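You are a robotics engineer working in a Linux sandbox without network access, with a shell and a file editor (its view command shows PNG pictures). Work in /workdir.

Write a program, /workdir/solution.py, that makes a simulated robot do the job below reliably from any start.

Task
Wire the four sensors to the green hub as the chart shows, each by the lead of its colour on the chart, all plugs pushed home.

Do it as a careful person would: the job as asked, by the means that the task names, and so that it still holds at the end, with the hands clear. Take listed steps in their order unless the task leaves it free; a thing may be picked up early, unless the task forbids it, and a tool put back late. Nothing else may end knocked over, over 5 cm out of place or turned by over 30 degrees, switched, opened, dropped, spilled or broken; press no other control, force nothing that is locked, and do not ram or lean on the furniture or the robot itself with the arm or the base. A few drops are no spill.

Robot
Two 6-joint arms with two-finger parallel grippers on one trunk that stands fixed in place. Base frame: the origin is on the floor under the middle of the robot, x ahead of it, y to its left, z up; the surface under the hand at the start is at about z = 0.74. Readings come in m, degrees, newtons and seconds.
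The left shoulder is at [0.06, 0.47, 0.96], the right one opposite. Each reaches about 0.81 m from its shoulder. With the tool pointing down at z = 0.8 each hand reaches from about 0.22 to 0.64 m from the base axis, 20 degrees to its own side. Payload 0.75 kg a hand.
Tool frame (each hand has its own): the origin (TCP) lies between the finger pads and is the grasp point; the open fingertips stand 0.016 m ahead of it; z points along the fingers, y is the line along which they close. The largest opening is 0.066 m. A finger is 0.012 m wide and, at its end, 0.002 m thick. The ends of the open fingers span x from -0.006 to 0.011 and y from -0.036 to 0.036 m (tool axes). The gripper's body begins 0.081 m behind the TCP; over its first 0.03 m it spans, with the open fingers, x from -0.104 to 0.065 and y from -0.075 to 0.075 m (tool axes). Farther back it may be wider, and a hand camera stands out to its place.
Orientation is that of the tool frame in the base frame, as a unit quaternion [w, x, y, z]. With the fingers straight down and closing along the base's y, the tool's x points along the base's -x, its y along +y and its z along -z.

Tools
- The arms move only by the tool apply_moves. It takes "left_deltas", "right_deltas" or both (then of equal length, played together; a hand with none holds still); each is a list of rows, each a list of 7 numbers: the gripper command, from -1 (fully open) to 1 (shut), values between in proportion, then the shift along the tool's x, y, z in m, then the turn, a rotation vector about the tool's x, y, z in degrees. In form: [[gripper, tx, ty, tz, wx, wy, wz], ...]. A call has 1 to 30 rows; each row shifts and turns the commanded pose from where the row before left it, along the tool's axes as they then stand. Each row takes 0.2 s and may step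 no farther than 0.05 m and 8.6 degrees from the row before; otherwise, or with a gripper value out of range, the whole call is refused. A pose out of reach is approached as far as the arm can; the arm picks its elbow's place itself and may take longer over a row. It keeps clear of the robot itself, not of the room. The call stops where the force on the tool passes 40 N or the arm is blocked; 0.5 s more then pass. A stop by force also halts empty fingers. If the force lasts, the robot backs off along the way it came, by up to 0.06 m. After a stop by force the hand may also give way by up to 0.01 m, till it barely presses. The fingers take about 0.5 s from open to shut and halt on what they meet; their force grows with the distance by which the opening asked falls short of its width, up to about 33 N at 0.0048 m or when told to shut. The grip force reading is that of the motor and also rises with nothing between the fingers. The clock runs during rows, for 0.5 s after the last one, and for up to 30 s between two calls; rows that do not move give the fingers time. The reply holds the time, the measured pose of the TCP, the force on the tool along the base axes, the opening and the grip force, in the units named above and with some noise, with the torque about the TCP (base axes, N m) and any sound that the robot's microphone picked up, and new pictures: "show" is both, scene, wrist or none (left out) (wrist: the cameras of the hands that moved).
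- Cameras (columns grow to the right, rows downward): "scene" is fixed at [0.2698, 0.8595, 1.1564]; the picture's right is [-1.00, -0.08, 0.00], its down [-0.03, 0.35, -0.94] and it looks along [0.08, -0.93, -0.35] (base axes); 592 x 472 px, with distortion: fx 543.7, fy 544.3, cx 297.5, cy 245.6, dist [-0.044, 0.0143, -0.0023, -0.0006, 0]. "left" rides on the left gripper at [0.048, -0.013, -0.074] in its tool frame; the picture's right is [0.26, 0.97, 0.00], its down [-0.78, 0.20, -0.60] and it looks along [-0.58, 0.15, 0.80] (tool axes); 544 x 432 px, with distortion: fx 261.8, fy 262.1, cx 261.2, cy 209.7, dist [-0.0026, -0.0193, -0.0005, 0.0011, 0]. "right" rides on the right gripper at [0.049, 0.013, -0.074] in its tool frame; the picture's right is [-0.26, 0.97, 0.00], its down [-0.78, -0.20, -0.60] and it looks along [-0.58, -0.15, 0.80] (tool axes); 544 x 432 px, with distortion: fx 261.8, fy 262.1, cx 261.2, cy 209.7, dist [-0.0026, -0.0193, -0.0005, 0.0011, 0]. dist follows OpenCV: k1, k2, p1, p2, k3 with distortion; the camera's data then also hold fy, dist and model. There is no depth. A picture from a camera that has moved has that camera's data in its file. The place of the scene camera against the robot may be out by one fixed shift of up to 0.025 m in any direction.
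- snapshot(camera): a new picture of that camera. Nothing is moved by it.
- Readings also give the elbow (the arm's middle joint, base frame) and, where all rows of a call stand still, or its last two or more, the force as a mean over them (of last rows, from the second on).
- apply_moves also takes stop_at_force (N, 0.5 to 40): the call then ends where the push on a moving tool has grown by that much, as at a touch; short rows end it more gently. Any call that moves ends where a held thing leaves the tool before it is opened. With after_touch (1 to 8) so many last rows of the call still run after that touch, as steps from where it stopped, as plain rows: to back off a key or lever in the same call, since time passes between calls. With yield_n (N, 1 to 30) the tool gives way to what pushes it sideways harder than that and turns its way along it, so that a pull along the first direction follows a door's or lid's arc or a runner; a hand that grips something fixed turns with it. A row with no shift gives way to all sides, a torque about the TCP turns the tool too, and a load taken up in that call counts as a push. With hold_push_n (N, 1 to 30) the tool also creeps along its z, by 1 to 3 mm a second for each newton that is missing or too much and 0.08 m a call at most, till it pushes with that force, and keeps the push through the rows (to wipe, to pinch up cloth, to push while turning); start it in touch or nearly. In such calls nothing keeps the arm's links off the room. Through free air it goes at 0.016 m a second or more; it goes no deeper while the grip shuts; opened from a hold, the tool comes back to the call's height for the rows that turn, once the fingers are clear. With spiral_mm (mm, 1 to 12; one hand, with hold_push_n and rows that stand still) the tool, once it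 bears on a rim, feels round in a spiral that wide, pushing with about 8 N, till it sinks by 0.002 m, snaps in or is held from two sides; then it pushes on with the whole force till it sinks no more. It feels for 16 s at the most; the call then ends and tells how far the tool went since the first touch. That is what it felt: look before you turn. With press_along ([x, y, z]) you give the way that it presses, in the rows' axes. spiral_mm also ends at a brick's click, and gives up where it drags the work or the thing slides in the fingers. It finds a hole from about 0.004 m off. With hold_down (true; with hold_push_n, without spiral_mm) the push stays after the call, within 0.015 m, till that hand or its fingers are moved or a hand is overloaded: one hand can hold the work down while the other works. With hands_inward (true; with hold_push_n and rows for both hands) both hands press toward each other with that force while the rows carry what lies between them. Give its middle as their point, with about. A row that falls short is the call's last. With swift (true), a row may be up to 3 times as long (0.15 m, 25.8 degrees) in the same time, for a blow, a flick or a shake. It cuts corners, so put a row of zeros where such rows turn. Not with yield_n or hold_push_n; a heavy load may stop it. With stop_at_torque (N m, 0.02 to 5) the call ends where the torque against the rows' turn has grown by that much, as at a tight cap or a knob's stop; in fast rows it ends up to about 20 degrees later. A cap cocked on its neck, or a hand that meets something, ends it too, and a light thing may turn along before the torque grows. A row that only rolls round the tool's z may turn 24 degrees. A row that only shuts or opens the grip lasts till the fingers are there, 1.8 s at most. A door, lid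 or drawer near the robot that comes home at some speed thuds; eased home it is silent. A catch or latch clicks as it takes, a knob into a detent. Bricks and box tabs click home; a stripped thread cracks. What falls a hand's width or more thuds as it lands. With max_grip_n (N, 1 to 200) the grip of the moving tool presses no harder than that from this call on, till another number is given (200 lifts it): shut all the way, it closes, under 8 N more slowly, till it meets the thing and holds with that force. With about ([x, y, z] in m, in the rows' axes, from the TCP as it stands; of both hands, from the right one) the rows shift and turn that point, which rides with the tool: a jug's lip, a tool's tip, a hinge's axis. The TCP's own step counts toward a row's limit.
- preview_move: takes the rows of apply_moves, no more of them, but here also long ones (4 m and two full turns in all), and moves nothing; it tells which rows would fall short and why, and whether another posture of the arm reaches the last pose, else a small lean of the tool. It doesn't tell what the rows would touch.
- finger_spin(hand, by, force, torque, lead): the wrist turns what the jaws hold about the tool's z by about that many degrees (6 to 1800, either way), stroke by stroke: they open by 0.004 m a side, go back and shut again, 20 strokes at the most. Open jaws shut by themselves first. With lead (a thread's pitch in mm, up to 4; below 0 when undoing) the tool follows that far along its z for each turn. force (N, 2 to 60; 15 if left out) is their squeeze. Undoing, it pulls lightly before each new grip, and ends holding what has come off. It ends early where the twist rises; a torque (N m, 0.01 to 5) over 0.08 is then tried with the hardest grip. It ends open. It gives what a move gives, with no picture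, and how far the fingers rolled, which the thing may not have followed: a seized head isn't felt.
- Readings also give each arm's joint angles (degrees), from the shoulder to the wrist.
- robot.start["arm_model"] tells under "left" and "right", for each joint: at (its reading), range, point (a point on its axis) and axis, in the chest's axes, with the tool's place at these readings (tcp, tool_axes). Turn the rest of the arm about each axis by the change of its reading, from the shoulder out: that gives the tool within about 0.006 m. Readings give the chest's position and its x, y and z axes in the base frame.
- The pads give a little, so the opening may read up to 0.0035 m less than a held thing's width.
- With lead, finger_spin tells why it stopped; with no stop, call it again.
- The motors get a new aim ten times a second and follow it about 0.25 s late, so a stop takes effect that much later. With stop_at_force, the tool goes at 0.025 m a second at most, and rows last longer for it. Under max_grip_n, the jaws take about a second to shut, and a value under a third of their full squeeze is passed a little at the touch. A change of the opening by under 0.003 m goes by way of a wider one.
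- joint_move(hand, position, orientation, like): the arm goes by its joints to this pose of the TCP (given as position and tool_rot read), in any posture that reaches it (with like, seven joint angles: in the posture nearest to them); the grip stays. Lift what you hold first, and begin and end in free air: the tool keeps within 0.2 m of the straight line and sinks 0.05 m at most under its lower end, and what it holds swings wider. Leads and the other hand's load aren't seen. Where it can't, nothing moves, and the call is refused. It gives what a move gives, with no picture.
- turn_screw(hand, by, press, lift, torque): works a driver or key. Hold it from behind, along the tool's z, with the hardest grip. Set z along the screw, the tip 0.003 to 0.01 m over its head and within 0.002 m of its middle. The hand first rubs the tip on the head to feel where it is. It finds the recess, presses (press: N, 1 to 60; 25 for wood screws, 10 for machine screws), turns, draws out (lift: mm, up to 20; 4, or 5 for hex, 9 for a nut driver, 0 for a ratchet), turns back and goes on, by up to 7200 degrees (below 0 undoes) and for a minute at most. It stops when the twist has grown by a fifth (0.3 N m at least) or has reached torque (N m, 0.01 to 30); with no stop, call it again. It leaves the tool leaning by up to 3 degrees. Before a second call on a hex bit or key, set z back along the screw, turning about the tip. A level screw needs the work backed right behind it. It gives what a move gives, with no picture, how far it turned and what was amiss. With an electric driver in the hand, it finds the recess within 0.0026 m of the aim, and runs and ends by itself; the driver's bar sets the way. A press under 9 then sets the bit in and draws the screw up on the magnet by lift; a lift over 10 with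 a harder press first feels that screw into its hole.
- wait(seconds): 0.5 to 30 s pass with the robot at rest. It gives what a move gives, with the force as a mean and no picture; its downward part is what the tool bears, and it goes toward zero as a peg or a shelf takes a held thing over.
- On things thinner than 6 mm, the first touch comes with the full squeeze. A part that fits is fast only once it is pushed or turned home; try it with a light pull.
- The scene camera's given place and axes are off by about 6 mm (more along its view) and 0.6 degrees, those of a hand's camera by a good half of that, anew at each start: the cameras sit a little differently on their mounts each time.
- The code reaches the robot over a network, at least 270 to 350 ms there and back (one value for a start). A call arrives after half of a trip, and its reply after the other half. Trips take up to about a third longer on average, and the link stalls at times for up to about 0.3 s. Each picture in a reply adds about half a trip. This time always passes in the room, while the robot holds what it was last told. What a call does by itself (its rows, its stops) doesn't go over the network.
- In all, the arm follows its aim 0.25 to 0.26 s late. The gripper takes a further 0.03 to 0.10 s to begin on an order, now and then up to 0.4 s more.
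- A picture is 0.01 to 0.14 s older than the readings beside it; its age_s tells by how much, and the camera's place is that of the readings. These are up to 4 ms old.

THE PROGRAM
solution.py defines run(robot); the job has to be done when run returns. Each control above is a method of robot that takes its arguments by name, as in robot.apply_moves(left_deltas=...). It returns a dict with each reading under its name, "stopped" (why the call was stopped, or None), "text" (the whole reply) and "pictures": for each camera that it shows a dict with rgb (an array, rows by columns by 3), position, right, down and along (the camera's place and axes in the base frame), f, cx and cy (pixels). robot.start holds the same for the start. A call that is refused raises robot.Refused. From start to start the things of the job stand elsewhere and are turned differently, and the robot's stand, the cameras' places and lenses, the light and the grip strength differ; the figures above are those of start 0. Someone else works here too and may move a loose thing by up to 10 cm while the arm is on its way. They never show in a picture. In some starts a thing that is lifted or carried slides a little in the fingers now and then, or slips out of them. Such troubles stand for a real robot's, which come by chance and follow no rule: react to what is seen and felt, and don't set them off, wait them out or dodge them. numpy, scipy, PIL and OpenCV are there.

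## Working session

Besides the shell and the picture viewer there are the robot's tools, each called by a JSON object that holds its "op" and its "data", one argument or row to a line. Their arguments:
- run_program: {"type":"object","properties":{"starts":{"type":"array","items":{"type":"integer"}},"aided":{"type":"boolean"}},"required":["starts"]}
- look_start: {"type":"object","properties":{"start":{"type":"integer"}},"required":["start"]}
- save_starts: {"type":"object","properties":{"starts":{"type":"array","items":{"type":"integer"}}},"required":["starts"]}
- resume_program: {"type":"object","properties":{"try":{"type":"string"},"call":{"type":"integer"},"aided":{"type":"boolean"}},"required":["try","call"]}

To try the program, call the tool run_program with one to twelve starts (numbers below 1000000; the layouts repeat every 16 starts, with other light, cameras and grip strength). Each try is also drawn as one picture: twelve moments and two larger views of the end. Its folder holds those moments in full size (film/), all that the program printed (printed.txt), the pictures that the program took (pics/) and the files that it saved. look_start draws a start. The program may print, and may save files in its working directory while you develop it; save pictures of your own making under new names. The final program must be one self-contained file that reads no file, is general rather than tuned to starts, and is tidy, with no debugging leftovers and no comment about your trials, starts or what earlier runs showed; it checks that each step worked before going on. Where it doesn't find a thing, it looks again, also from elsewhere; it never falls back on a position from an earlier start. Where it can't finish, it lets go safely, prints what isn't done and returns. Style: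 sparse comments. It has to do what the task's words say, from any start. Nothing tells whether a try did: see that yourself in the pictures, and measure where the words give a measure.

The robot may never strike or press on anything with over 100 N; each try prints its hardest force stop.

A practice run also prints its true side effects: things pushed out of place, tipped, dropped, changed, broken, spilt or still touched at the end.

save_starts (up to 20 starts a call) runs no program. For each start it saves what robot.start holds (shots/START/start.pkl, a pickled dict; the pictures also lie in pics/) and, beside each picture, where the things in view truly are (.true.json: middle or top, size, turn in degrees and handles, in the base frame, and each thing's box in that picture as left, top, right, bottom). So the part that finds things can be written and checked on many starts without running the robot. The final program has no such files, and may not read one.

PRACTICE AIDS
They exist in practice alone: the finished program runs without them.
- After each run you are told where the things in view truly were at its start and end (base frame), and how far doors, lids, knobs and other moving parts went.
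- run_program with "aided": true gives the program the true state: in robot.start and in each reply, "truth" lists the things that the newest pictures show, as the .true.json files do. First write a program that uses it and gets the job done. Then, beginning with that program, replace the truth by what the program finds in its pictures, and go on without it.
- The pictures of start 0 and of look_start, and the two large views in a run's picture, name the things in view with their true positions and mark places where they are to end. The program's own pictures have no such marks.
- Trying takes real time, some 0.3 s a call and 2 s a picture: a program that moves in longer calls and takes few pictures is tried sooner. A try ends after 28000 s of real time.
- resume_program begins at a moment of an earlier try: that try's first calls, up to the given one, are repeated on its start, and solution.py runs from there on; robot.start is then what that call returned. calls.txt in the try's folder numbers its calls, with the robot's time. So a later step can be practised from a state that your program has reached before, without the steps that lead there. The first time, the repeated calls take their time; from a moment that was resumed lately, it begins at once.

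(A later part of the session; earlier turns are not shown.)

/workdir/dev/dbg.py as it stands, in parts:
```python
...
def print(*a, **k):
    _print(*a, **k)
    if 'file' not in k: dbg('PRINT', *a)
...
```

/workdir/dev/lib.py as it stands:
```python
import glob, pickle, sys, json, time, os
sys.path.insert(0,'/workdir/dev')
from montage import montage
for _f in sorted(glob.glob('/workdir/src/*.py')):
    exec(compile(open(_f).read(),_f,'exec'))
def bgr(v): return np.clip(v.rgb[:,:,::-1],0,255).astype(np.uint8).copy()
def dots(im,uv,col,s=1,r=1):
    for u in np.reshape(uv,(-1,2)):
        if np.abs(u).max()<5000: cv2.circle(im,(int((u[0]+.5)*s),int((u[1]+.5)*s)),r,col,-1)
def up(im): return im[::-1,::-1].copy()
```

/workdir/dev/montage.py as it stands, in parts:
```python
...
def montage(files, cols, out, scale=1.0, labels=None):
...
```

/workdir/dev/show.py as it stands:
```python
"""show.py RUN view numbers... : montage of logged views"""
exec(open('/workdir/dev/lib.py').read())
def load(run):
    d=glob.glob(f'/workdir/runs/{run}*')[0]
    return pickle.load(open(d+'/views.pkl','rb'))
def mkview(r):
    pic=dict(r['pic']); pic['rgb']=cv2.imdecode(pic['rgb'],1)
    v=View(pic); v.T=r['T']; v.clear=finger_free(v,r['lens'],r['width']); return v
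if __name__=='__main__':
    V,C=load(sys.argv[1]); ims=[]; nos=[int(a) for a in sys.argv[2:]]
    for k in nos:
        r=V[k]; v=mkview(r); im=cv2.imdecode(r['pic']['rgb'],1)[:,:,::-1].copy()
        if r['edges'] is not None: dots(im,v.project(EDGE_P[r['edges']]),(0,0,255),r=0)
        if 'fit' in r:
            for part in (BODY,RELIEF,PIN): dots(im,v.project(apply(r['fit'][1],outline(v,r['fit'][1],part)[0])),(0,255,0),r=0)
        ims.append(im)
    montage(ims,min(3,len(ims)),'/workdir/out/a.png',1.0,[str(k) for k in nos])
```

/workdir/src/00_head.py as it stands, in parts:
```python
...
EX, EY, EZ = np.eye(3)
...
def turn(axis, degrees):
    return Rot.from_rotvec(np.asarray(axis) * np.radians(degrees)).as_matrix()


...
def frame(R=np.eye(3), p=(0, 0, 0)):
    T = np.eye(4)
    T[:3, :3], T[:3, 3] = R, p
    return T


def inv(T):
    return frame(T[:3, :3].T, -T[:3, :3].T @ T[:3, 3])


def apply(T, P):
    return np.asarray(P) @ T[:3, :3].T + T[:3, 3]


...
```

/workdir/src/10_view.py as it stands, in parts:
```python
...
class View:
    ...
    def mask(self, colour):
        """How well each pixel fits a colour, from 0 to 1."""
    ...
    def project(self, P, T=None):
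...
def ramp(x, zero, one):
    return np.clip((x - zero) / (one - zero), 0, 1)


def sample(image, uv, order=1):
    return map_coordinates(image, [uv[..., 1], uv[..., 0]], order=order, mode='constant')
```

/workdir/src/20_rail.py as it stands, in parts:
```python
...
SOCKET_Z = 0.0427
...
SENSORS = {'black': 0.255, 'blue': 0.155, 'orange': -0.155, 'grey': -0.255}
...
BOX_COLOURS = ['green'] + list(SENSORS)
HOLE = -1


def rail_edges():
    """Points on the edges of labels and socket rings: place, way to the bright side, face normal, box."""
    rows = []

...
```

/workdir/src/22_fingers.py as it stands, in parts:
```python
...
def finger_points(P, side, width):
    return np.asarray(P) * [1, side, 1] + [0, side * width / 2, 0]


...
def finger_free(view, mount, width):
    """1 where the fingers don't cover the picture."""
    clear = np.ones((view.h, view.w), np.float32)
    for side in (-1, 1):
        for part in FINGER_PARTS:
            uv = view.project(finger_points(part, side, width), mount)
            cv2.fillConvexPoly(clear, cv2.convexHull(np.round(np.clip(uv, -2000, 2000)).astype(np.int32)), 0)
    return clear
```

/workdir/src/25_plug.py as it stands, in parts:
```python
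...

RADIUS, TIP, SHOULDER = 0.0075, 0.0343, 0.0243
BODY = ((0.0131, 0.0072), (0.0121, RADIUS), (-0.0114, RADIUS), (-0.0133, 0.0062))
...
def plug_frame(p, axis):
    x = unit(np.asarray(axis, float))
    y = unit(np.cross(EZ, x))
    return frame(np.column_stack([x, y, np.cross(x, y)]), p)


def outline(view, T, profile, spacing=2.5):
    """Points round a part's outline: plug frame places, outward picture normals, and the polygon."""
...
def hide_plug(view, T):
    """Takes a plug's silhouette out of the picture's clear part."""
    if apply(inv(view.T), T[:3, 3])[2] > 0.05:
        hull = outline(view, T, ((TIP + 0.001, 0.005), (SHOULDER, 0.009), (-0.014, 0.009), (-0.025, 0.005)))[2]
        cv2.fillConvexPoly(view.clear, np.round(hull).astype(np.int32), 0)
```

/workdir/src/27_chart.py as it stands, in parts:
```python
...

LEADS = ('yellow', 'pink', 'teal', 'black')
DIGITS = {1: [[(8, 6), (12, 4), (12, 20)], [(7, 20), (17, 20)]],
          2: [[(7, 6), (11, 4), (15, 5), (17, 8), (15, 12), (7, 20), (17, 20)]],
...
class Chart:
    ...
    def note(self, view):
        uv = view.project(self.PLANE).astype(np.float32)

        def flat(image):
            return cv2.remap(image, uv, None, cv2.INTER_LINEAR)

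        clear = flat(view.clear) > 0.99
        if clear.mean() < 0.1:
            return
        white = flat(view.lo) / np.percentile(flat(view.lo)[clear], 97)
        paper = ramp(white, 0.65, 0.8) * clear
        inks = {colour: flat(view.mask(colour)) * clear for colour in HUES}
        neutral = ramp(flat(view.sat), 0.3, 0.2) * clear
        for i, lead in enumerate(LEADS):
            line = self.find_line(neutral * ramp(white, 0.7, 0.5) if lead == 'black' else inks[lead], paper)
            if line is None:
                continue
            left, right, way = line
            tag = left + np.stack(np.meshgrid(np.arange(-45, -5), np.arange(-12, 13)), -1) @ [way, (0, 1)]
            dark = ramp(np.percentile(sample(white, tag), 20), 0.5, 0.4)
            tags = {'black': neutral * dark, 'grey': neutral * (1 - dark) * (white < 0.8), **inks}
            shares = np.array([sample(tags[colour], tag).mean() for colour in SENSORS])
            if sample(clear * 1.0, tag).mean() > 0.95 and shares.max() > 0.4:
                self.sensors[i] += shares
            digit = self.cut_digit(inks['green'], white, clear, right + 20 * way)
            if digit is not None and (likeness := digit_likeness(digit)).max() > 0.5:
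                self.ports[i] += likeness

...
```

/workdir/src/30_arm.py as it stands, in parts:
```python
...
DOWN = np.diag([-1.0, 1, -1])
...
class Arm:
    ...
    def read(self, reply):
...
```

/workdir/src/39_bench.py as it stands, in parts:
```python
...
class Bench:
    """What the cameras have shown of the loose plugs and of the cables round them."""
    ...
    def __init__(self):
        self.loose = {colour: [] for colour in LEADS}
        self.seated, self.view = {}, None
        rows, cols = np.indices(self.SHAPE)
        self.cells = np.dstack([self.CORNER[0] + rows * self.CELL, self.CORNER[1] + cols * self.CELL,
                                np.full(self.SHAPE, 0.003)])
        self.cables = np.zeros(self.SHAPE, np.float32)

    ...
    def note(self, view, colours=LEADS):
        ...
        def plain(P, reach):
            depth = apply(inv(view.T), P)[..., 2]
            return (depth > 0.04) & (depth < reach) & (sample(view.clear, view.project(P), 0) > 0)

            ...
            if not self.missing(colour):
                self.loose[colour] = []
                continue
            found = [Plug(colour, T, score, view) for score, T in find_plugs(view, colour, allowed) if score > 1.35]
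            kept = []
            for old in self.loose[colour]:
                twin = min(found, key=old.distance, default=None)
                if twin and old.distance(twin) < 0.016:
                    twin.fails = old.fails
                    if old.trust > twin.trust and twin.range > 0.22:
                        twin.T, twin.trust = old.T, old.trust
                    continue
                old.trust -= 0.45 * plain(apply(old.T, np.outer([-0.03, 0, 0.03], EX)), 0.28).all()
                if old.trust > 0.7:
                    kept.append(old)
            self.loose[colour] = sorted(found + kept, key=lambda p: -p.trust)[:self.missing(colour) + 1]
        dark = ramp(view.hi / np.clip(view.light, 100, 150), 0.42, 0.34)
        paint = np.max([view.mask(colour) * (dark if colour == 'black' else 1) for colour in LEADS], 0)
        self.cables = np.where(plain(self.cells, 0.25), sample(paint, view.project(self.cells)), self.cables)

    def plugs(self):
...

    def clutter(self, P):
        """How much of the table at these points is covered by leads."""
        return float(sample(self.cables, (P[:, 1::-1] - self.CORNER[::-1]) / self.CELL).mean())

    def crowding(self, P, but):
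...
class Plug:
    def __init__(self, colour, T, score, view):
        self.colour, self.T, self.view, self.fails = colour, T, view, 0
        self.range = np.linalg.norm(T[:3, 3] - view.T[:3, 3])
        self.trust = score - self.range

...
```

View /workdir/out/a.png

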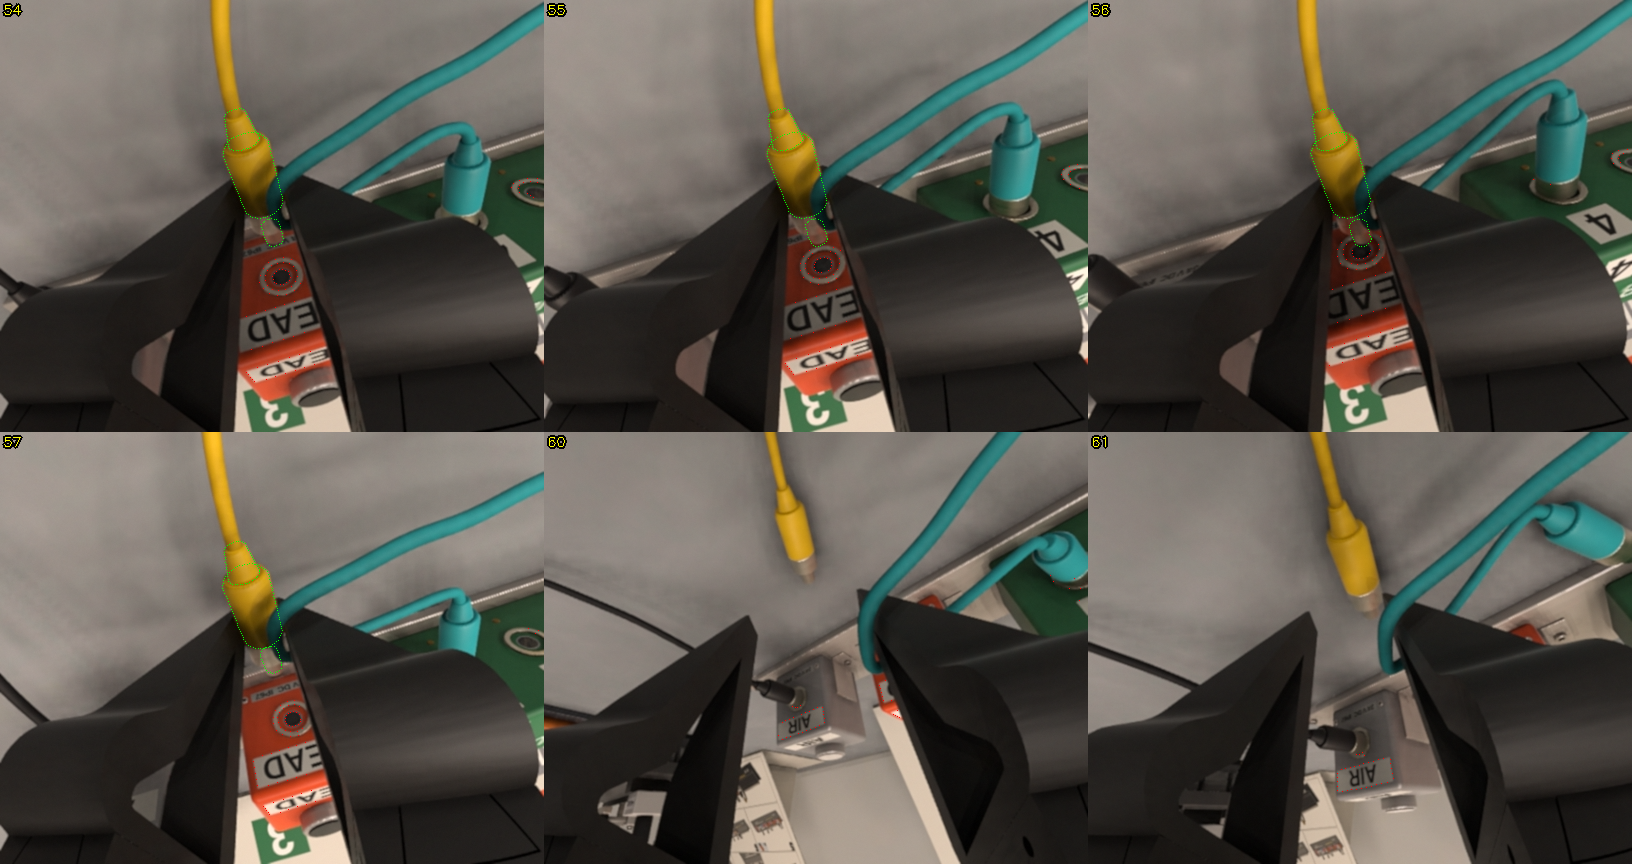

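```bash
cd /workdir; python dev/show.py 010_start15 50 51 52
```

```text
(no output)
```

View /workdir/out/a.png

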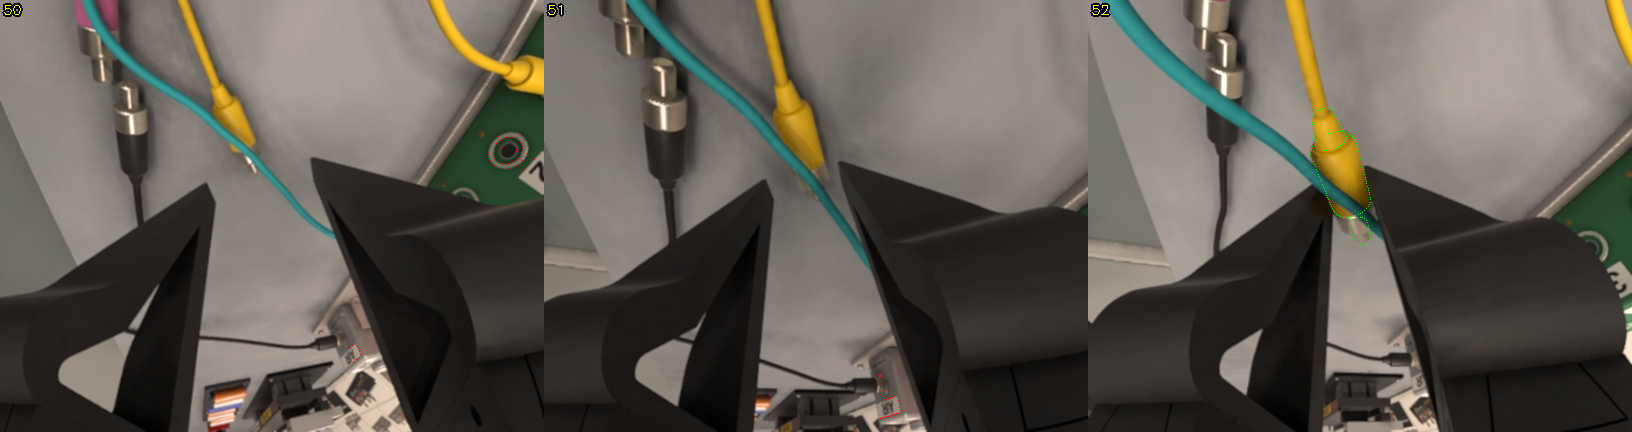

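```bash
cd /workdir; cp -r src src_v1; python - <<'E'
p='src/27_chart.py'; s=open(p).read()
s=s.replace("""            tags = {'black': neutral * dark, 'grey': neutral * (1 - dark) * (white < 0.8), **inks}
""","""            tags = {'black': neutral * dark, 'grey': neutral * (1 - dark), **inks}
""")
s=s.replace("neutral = ramp(flat(view.sat), 0.3, 0.2) * clear","neutral = ramp(flat(view.sat), 0.3, 0.2) * (white < 0.8) * clear")
s=s.replace("""        clear = flat(view.clear) > 0.99
""","""        clear = view.clear.copy()
        for box in RAIL_BOXES:
            cover(clear, view.project(np.stack(np.meshgrid(*np.clip(box, -0.5, 1).reshape(3, 2)), -1).reshape(-1, 3)))
        clear = flat(clear) > 0.99
""")
open(p,'w').write(s)

p='src/10_view.py'; s=open(p).read()
s=s.rstrip('\n')+'''


def cover(image, uv):
    """Blanks the convex patch round these pixels."""
    cv2.fillConvexPoly(image, cv2.convexHull(np.round(np.clip(uv, -2000, 2000)).astype(np.int32)), 0)
'''
open(p,'w').write(s)

p='src/22_fingers.py'; s=open(p).read()
s=s.replace("""            uv = view.project(finger_points(part, side, width), mount)
            cv2.fillConvexPoly(clear, cv2.convexHull(np.round(np.clip(uv, -2000, 2000)).astype(np.int32)), 0)
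""","""            cover(clear, view.project(finger_points(part, side, width), mount))
""")
open(p,'w').write(s)

p='src/25_plug.py'; s=open(p).read()
s=s.replace("""        hull = outline(view, T, ((TIP + 0.001, 0.005), (SHOULDER, 0.009), (-0.014, 0.009), (-0.025, 0.005)))[2]
        cv2.fillConvexPoly(view.clear, np.round(hull).astype(np.int32), 0)
""","""        cover(view.clear, outline(view, T, ((TIP + 0.001, 0.005), (SHOULDER, 0.009), (-0.014, 0.009), (-0.025, 0.005)))[2])


def lead_mask(view, colour):
    \"\"\"Like view.mask, but blind to shadows.\"\"\"
    return view.mask(colour) * (ramp(view.hi / np.clip(view.light, 100, 150), 0.42, 0.34) if colour == 'black' else 1)


def overlaid(view, colour, T):
    \"\"\"The share of a plug's body that the cables of other leads hide.\"\"\"
    uv = view.project(apply(T, [(x, y, 0.003) for x in np.linspace(-0.006, 0.011, 12) for y in np.linspace(-0.005, 0.005, 7)]))
    others = [lead_mask(view, c) * (view.clear * (view.sat < 0.3) if c == 'black' else 1) for c in LEADS if c != colour]
    return sample(np.max(others, 0), uv).mean()
""")
s=s.replace("RADIUS, TIP, SHOULDER = 0.0075, 0.0343, 0.0243","LEADS = ('yellow', 'pink', 'teal', 'black')\nRADIUS, TIP, SHOULDER, CABLE = 0.0075, 0.0343, 0.0243, 0.0022")
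open(p,'w').write(s)
p='src/27_chart.py'; s=open(p).read()
s=s.replace("LEADS = ('yellow', 'pink', 'teal', 'black')\n","")
open(p,'w').write(s)

p='src/20_rail.py'; s=open(p).read()
s=s.replace("HOLE = -1\n","""HOLE = -1
# Least and most x, y, z of the hub, the rail's plate, the sensors and their knobs.
RAIL_BOXES = ([(0, 0.055, -0.092, 0.092, 0, 0.079), (-0.012, 0.07, -0.31, 0.31, -0.05, 0.005)]
              + [(0, 0.055, y - 0.028, y + 0.028, 0, 0.077) for y in SENSORS.values()]
              + [(0.015, 0.045, y - 0.015, y + 0.015, 0, 0.094) for y in SENSORS.values()])
""")
open(p,'w').write(s)
p='src/27_chart.py'; s=open(p).read()
s=s.replace("np.clip(box, -0.5, 1).reshape(3, 2)","np.reshape(box, (3, 2))")
open(p,'w').write(s)
E
cat > src/38_grip.py <<'E'

# ---------------------------------------------------------------- ways to hold a plug

HOME_X = 0.010
ROLLS = (0, 10, -10, 18, -18, 26, -26)
PITCHES = (18, 10, 26, 2)
# Finger sections (z, least x, most x, thickness) and corners of the gripper's body, in the tool frame.
FINGER = np.array([(-0.08, -0.022, 0.015, 0.042), (-0.036, -0.018, 0.021, 0.042), (-0.03, -0.0163, 0.018, 0.02),
                   (-0.005, -0.008, 0.0133, 0.0093), (0.016, -0.001, 0.0093, 0.002)])
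FINGER_POINTS = np.array([(a + t * (b - a), s * y, z) for z in np.arange(0.016, -0.08, -0.0065)
                          for a, b, y in [[np.interp(z, FINGER[:, 0], FINGER[:, i]) for i in (1, 2, 3)]]
                          for t in (0, 0.5, 1) for s in (0, 0.5, 1)])
GRIPPER_BODY = np.array([(x, s * y, -0.081) for x, y in ((0.065, 0.04), (0.03, 0.075), (-0.03, 0.075), (-0.104, 0.03))
                         for s in (-1, 0, 1)])
ROBOT_BOX = (-1, 0.17, -1, 1, 0, 0.88)


def gripper(T, opening, tips=False):
    """Points on the gripper at T, or on its fingertips alone."""
    P = np.vstack([finger_points(FINGER_POINTS, s, opening) for s in (-1, 1)] + [GRIPPER_BODY])
    return apply(T, P[P[:, 2] > -0.005] if tips else P)


def box_distance(P, boxes):
    boxes = np.array(boxes)
    d = np.maximum(boxes[:, ::2] - P[:, None], P[:, None] - boxes[:, 1::2])
    return (np.linalg.norm(np.maximum(d, 0), axis=2) + np.minimum(d.max(2), 0)).min()


def clearance(T, opening, seated):
    """Least distance from the gripper at T to the rail and to the plugs seated at the given y."""
    plugs = [box for y in seated for box in ((-0.048, 0, y - 0.008, y + 0.008, 0.034, 0.051),
                                             (-0.066, 0, y - 0.003, y + 0.003, 0.037, 0.046))]
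    return box_distance(gripper(T, opening), RAIL_BOXES + plugs)


class Grip:
    """A way to take a plug or a cable off the table, with the lowest fingertip corner just above it."""

    def __init__(self, pitch, roll, along=0.0, opening=0.028, radius=RADIUS):
        self.pitch, self.roll, self.along, self.opening = pitch, roll, along, opening
        p, r = np.radians([pitch, roll])
        tips = 0.11 * radius + 0.0051 * abs(np.sin(p)) * np.cos(r) + radius * abs(np.sin(r))
        self.depth = (radius - tips) / (np.cos(p) * np.cos(r))
        self.held = frame(turn(EY, pitch) @ DOWN, [0.0042, 0, 0.016 - self.depth]) @ frame(p=[-along, 0, 0])

    def tool(self, thing):
        return thing @ frame(turn(EX, -self.roll)) @ inv(self.held)


def socket_pose(y, x, roll=0.0):
    """Frame of a plug in line with the socket at y, with its tip at x."""
    return frame(turn(EX, -roll), [x - TIP, y, SOCKET_Z])


def shifted(T, x=0.0, y=0.0, z=0.0):
    return frame(p=[x, y, z]) @ T


def level(plug):
    return plug_frame([plug[0, 3], plug[1, 3], RADIUS], [plug[0, 0], plug[1, 0], 0])

E
python - <<'E'
p='/workdir/src/39_bench.py'; s=open(p).read()
s=s.replace("self.cables = np.zeros(self.SHAPE, np.float32)","self.cables = {colour: np.zeros(self.SHAPE, np.float32) for colour in LEADS}")
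s=s.replace("twin.fails = old.fails","twin.fails, twin.tugs = old.fails, old.tugs")
s=s.replace("""        dark = ramp(view.hi / np.clip(view.light, 100, 150), 0.42, 0.34)
        paint = np.max([view.mask(colour) * (dark if colour == 'black' else 1) for colour in LEADS], 0)
        self.cables = np.where(plain(self.cells, 0.25), sample(paint, view.project(self.cells)), self.cables)
""","""        shown = plain(self.cells, 0.25)
        uv = view.project(self.cells[shown])
        for colour, cables in self.cables.items():
            cables[shown] = sample(lead_mask(view, colour), uv)
""")
s=s.replace("""    def clutter(self, P):
        \"\"\"How much of the table at these points is covered by leads.\"\"\"
        return float(sample(self.cables, (P[:, 1::-1] - self.CORNER[::-1]) / self.CELL).mean())
""","""    def lead_at(self, colour, P):
        return sample(self.cables[colour], (P[..., 1::-1] - self.CORNER[::-1]) / self.CELL)

    def clutter(self, P):
        \"\"\"How much of the table at these points is covered by leads.\"\"\"
        return float(np.max([self.lead_at(colour, P) for colour in LEADS], 0).mean())

    def trace(self, plug):
        \"\"\"Frames on the cable behind a plug, 12 mm apart, with x toward the plug.\"\"\"
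        T, frames = frame(level(plug.T)[:3, :3], apply(level(plug.T), [-0.018, 0, CABLE - RADIUS])), []
        probes = [(x, y, 0) for x in (0, -0.004, -0.008, -0.012) for y in (-0.001, 0.001)]
        for i in range(30):
            steps = [(T @ frame(turn(EZ, bend)) @ frame(p=[-0.004, aside, 0]), abs(bend) / 200 + abs(aside) * 30)
                     for bend in range(-20, 21, 5) for aside in ((0, -0.001, 0.001) if i else np.arange(-5, 6) / 1000)]
            scores = [self.lead_at(plug.colour, apply(S, probes)).mean() - cost for S, cost in steps]
            if max(scores) < 0.3:
                break
            T = steps[np.argmax(scores)][0]
            if i % 3 == 2:
                frames.append(T)
        return frames
""")
s=s.replace("self.colour, self.T, self.view, self.fails = colour, T, view, 0","self.colour, self.T, self.view = colour, T, view\n        self.fails = self.tugs = 0")
open(p,'w').write(s)
E
cat > /tmp/t.py <<'E'
exec(open('/workdir/dev/show.py').read().split("if __name__")[0])
np.set_printoptions(precision=2,suppress=True,linewidth=200)
for run in ('008_start0','010_start3','010_start11','010_start15'):
    V,C=load(run); out=[]
    for k,r in enumerate(V):
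        if 'fit' in r and k and 'fit' not in V[k-1]:
            v=mkview(r); out.append(f"{k}{r['fit'][0][0]}:{overlaid(v,r['fit'][0],r['tool']@r['held']):.2f}")
    print(run,*out)
ims=[]
for run,ks in (('010_start11',(66,70)),('010_start15',(50,51)),('010_start3',(9,30))):
    V,C=load(run); b=Bench()
    for k,r in enumerate(V[:ks[-1]+1]):
        if r['held'] is None and k>ks[0]-12:
            v=mkview(r); b.note(v)
            if k in ks:
                im=bgr(v); t=time.time()
                for p in b.plugs():
                    for T in b.trace(p): dots(im,v.project(apply(T,[(x,0,0) for x in (-0.002,0,0.002)])),(0,0,255),r=2)
                ims.append(im); print(time.time()-t)
montage(ims,3,'/workdir/out/a.png',0.9)
E
python /tmp/t.py
```

```text
008_start0 12y:0.00 21p:0.00 30p:0.00 39b:0.00 48y:0.00 69t:0.00 73t:0.00 99t:0.00 108b:0.00
010_start3 16b:0.00 24p:0.00 32t:0.00 40y:0.00 52y:0.00 60y:0.00 68t:0.00 78p:0.00
010_start11 12b:0.00 22b:0.00 30t:0.31 34t:0.00 42p:0.00 50y:0.00 60p:0.00 68y:0.00
010_start15 12b:0.00 20p:0.00 28t:0.00 36t:0.00 44y:0.00 52y:0.21 62y:0.28 77p:0.00 85b:0.00
0.0429379940032959
0.021750211715698242
0.02242255210876465
0.15522074699401855
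0.14423918724060059
```

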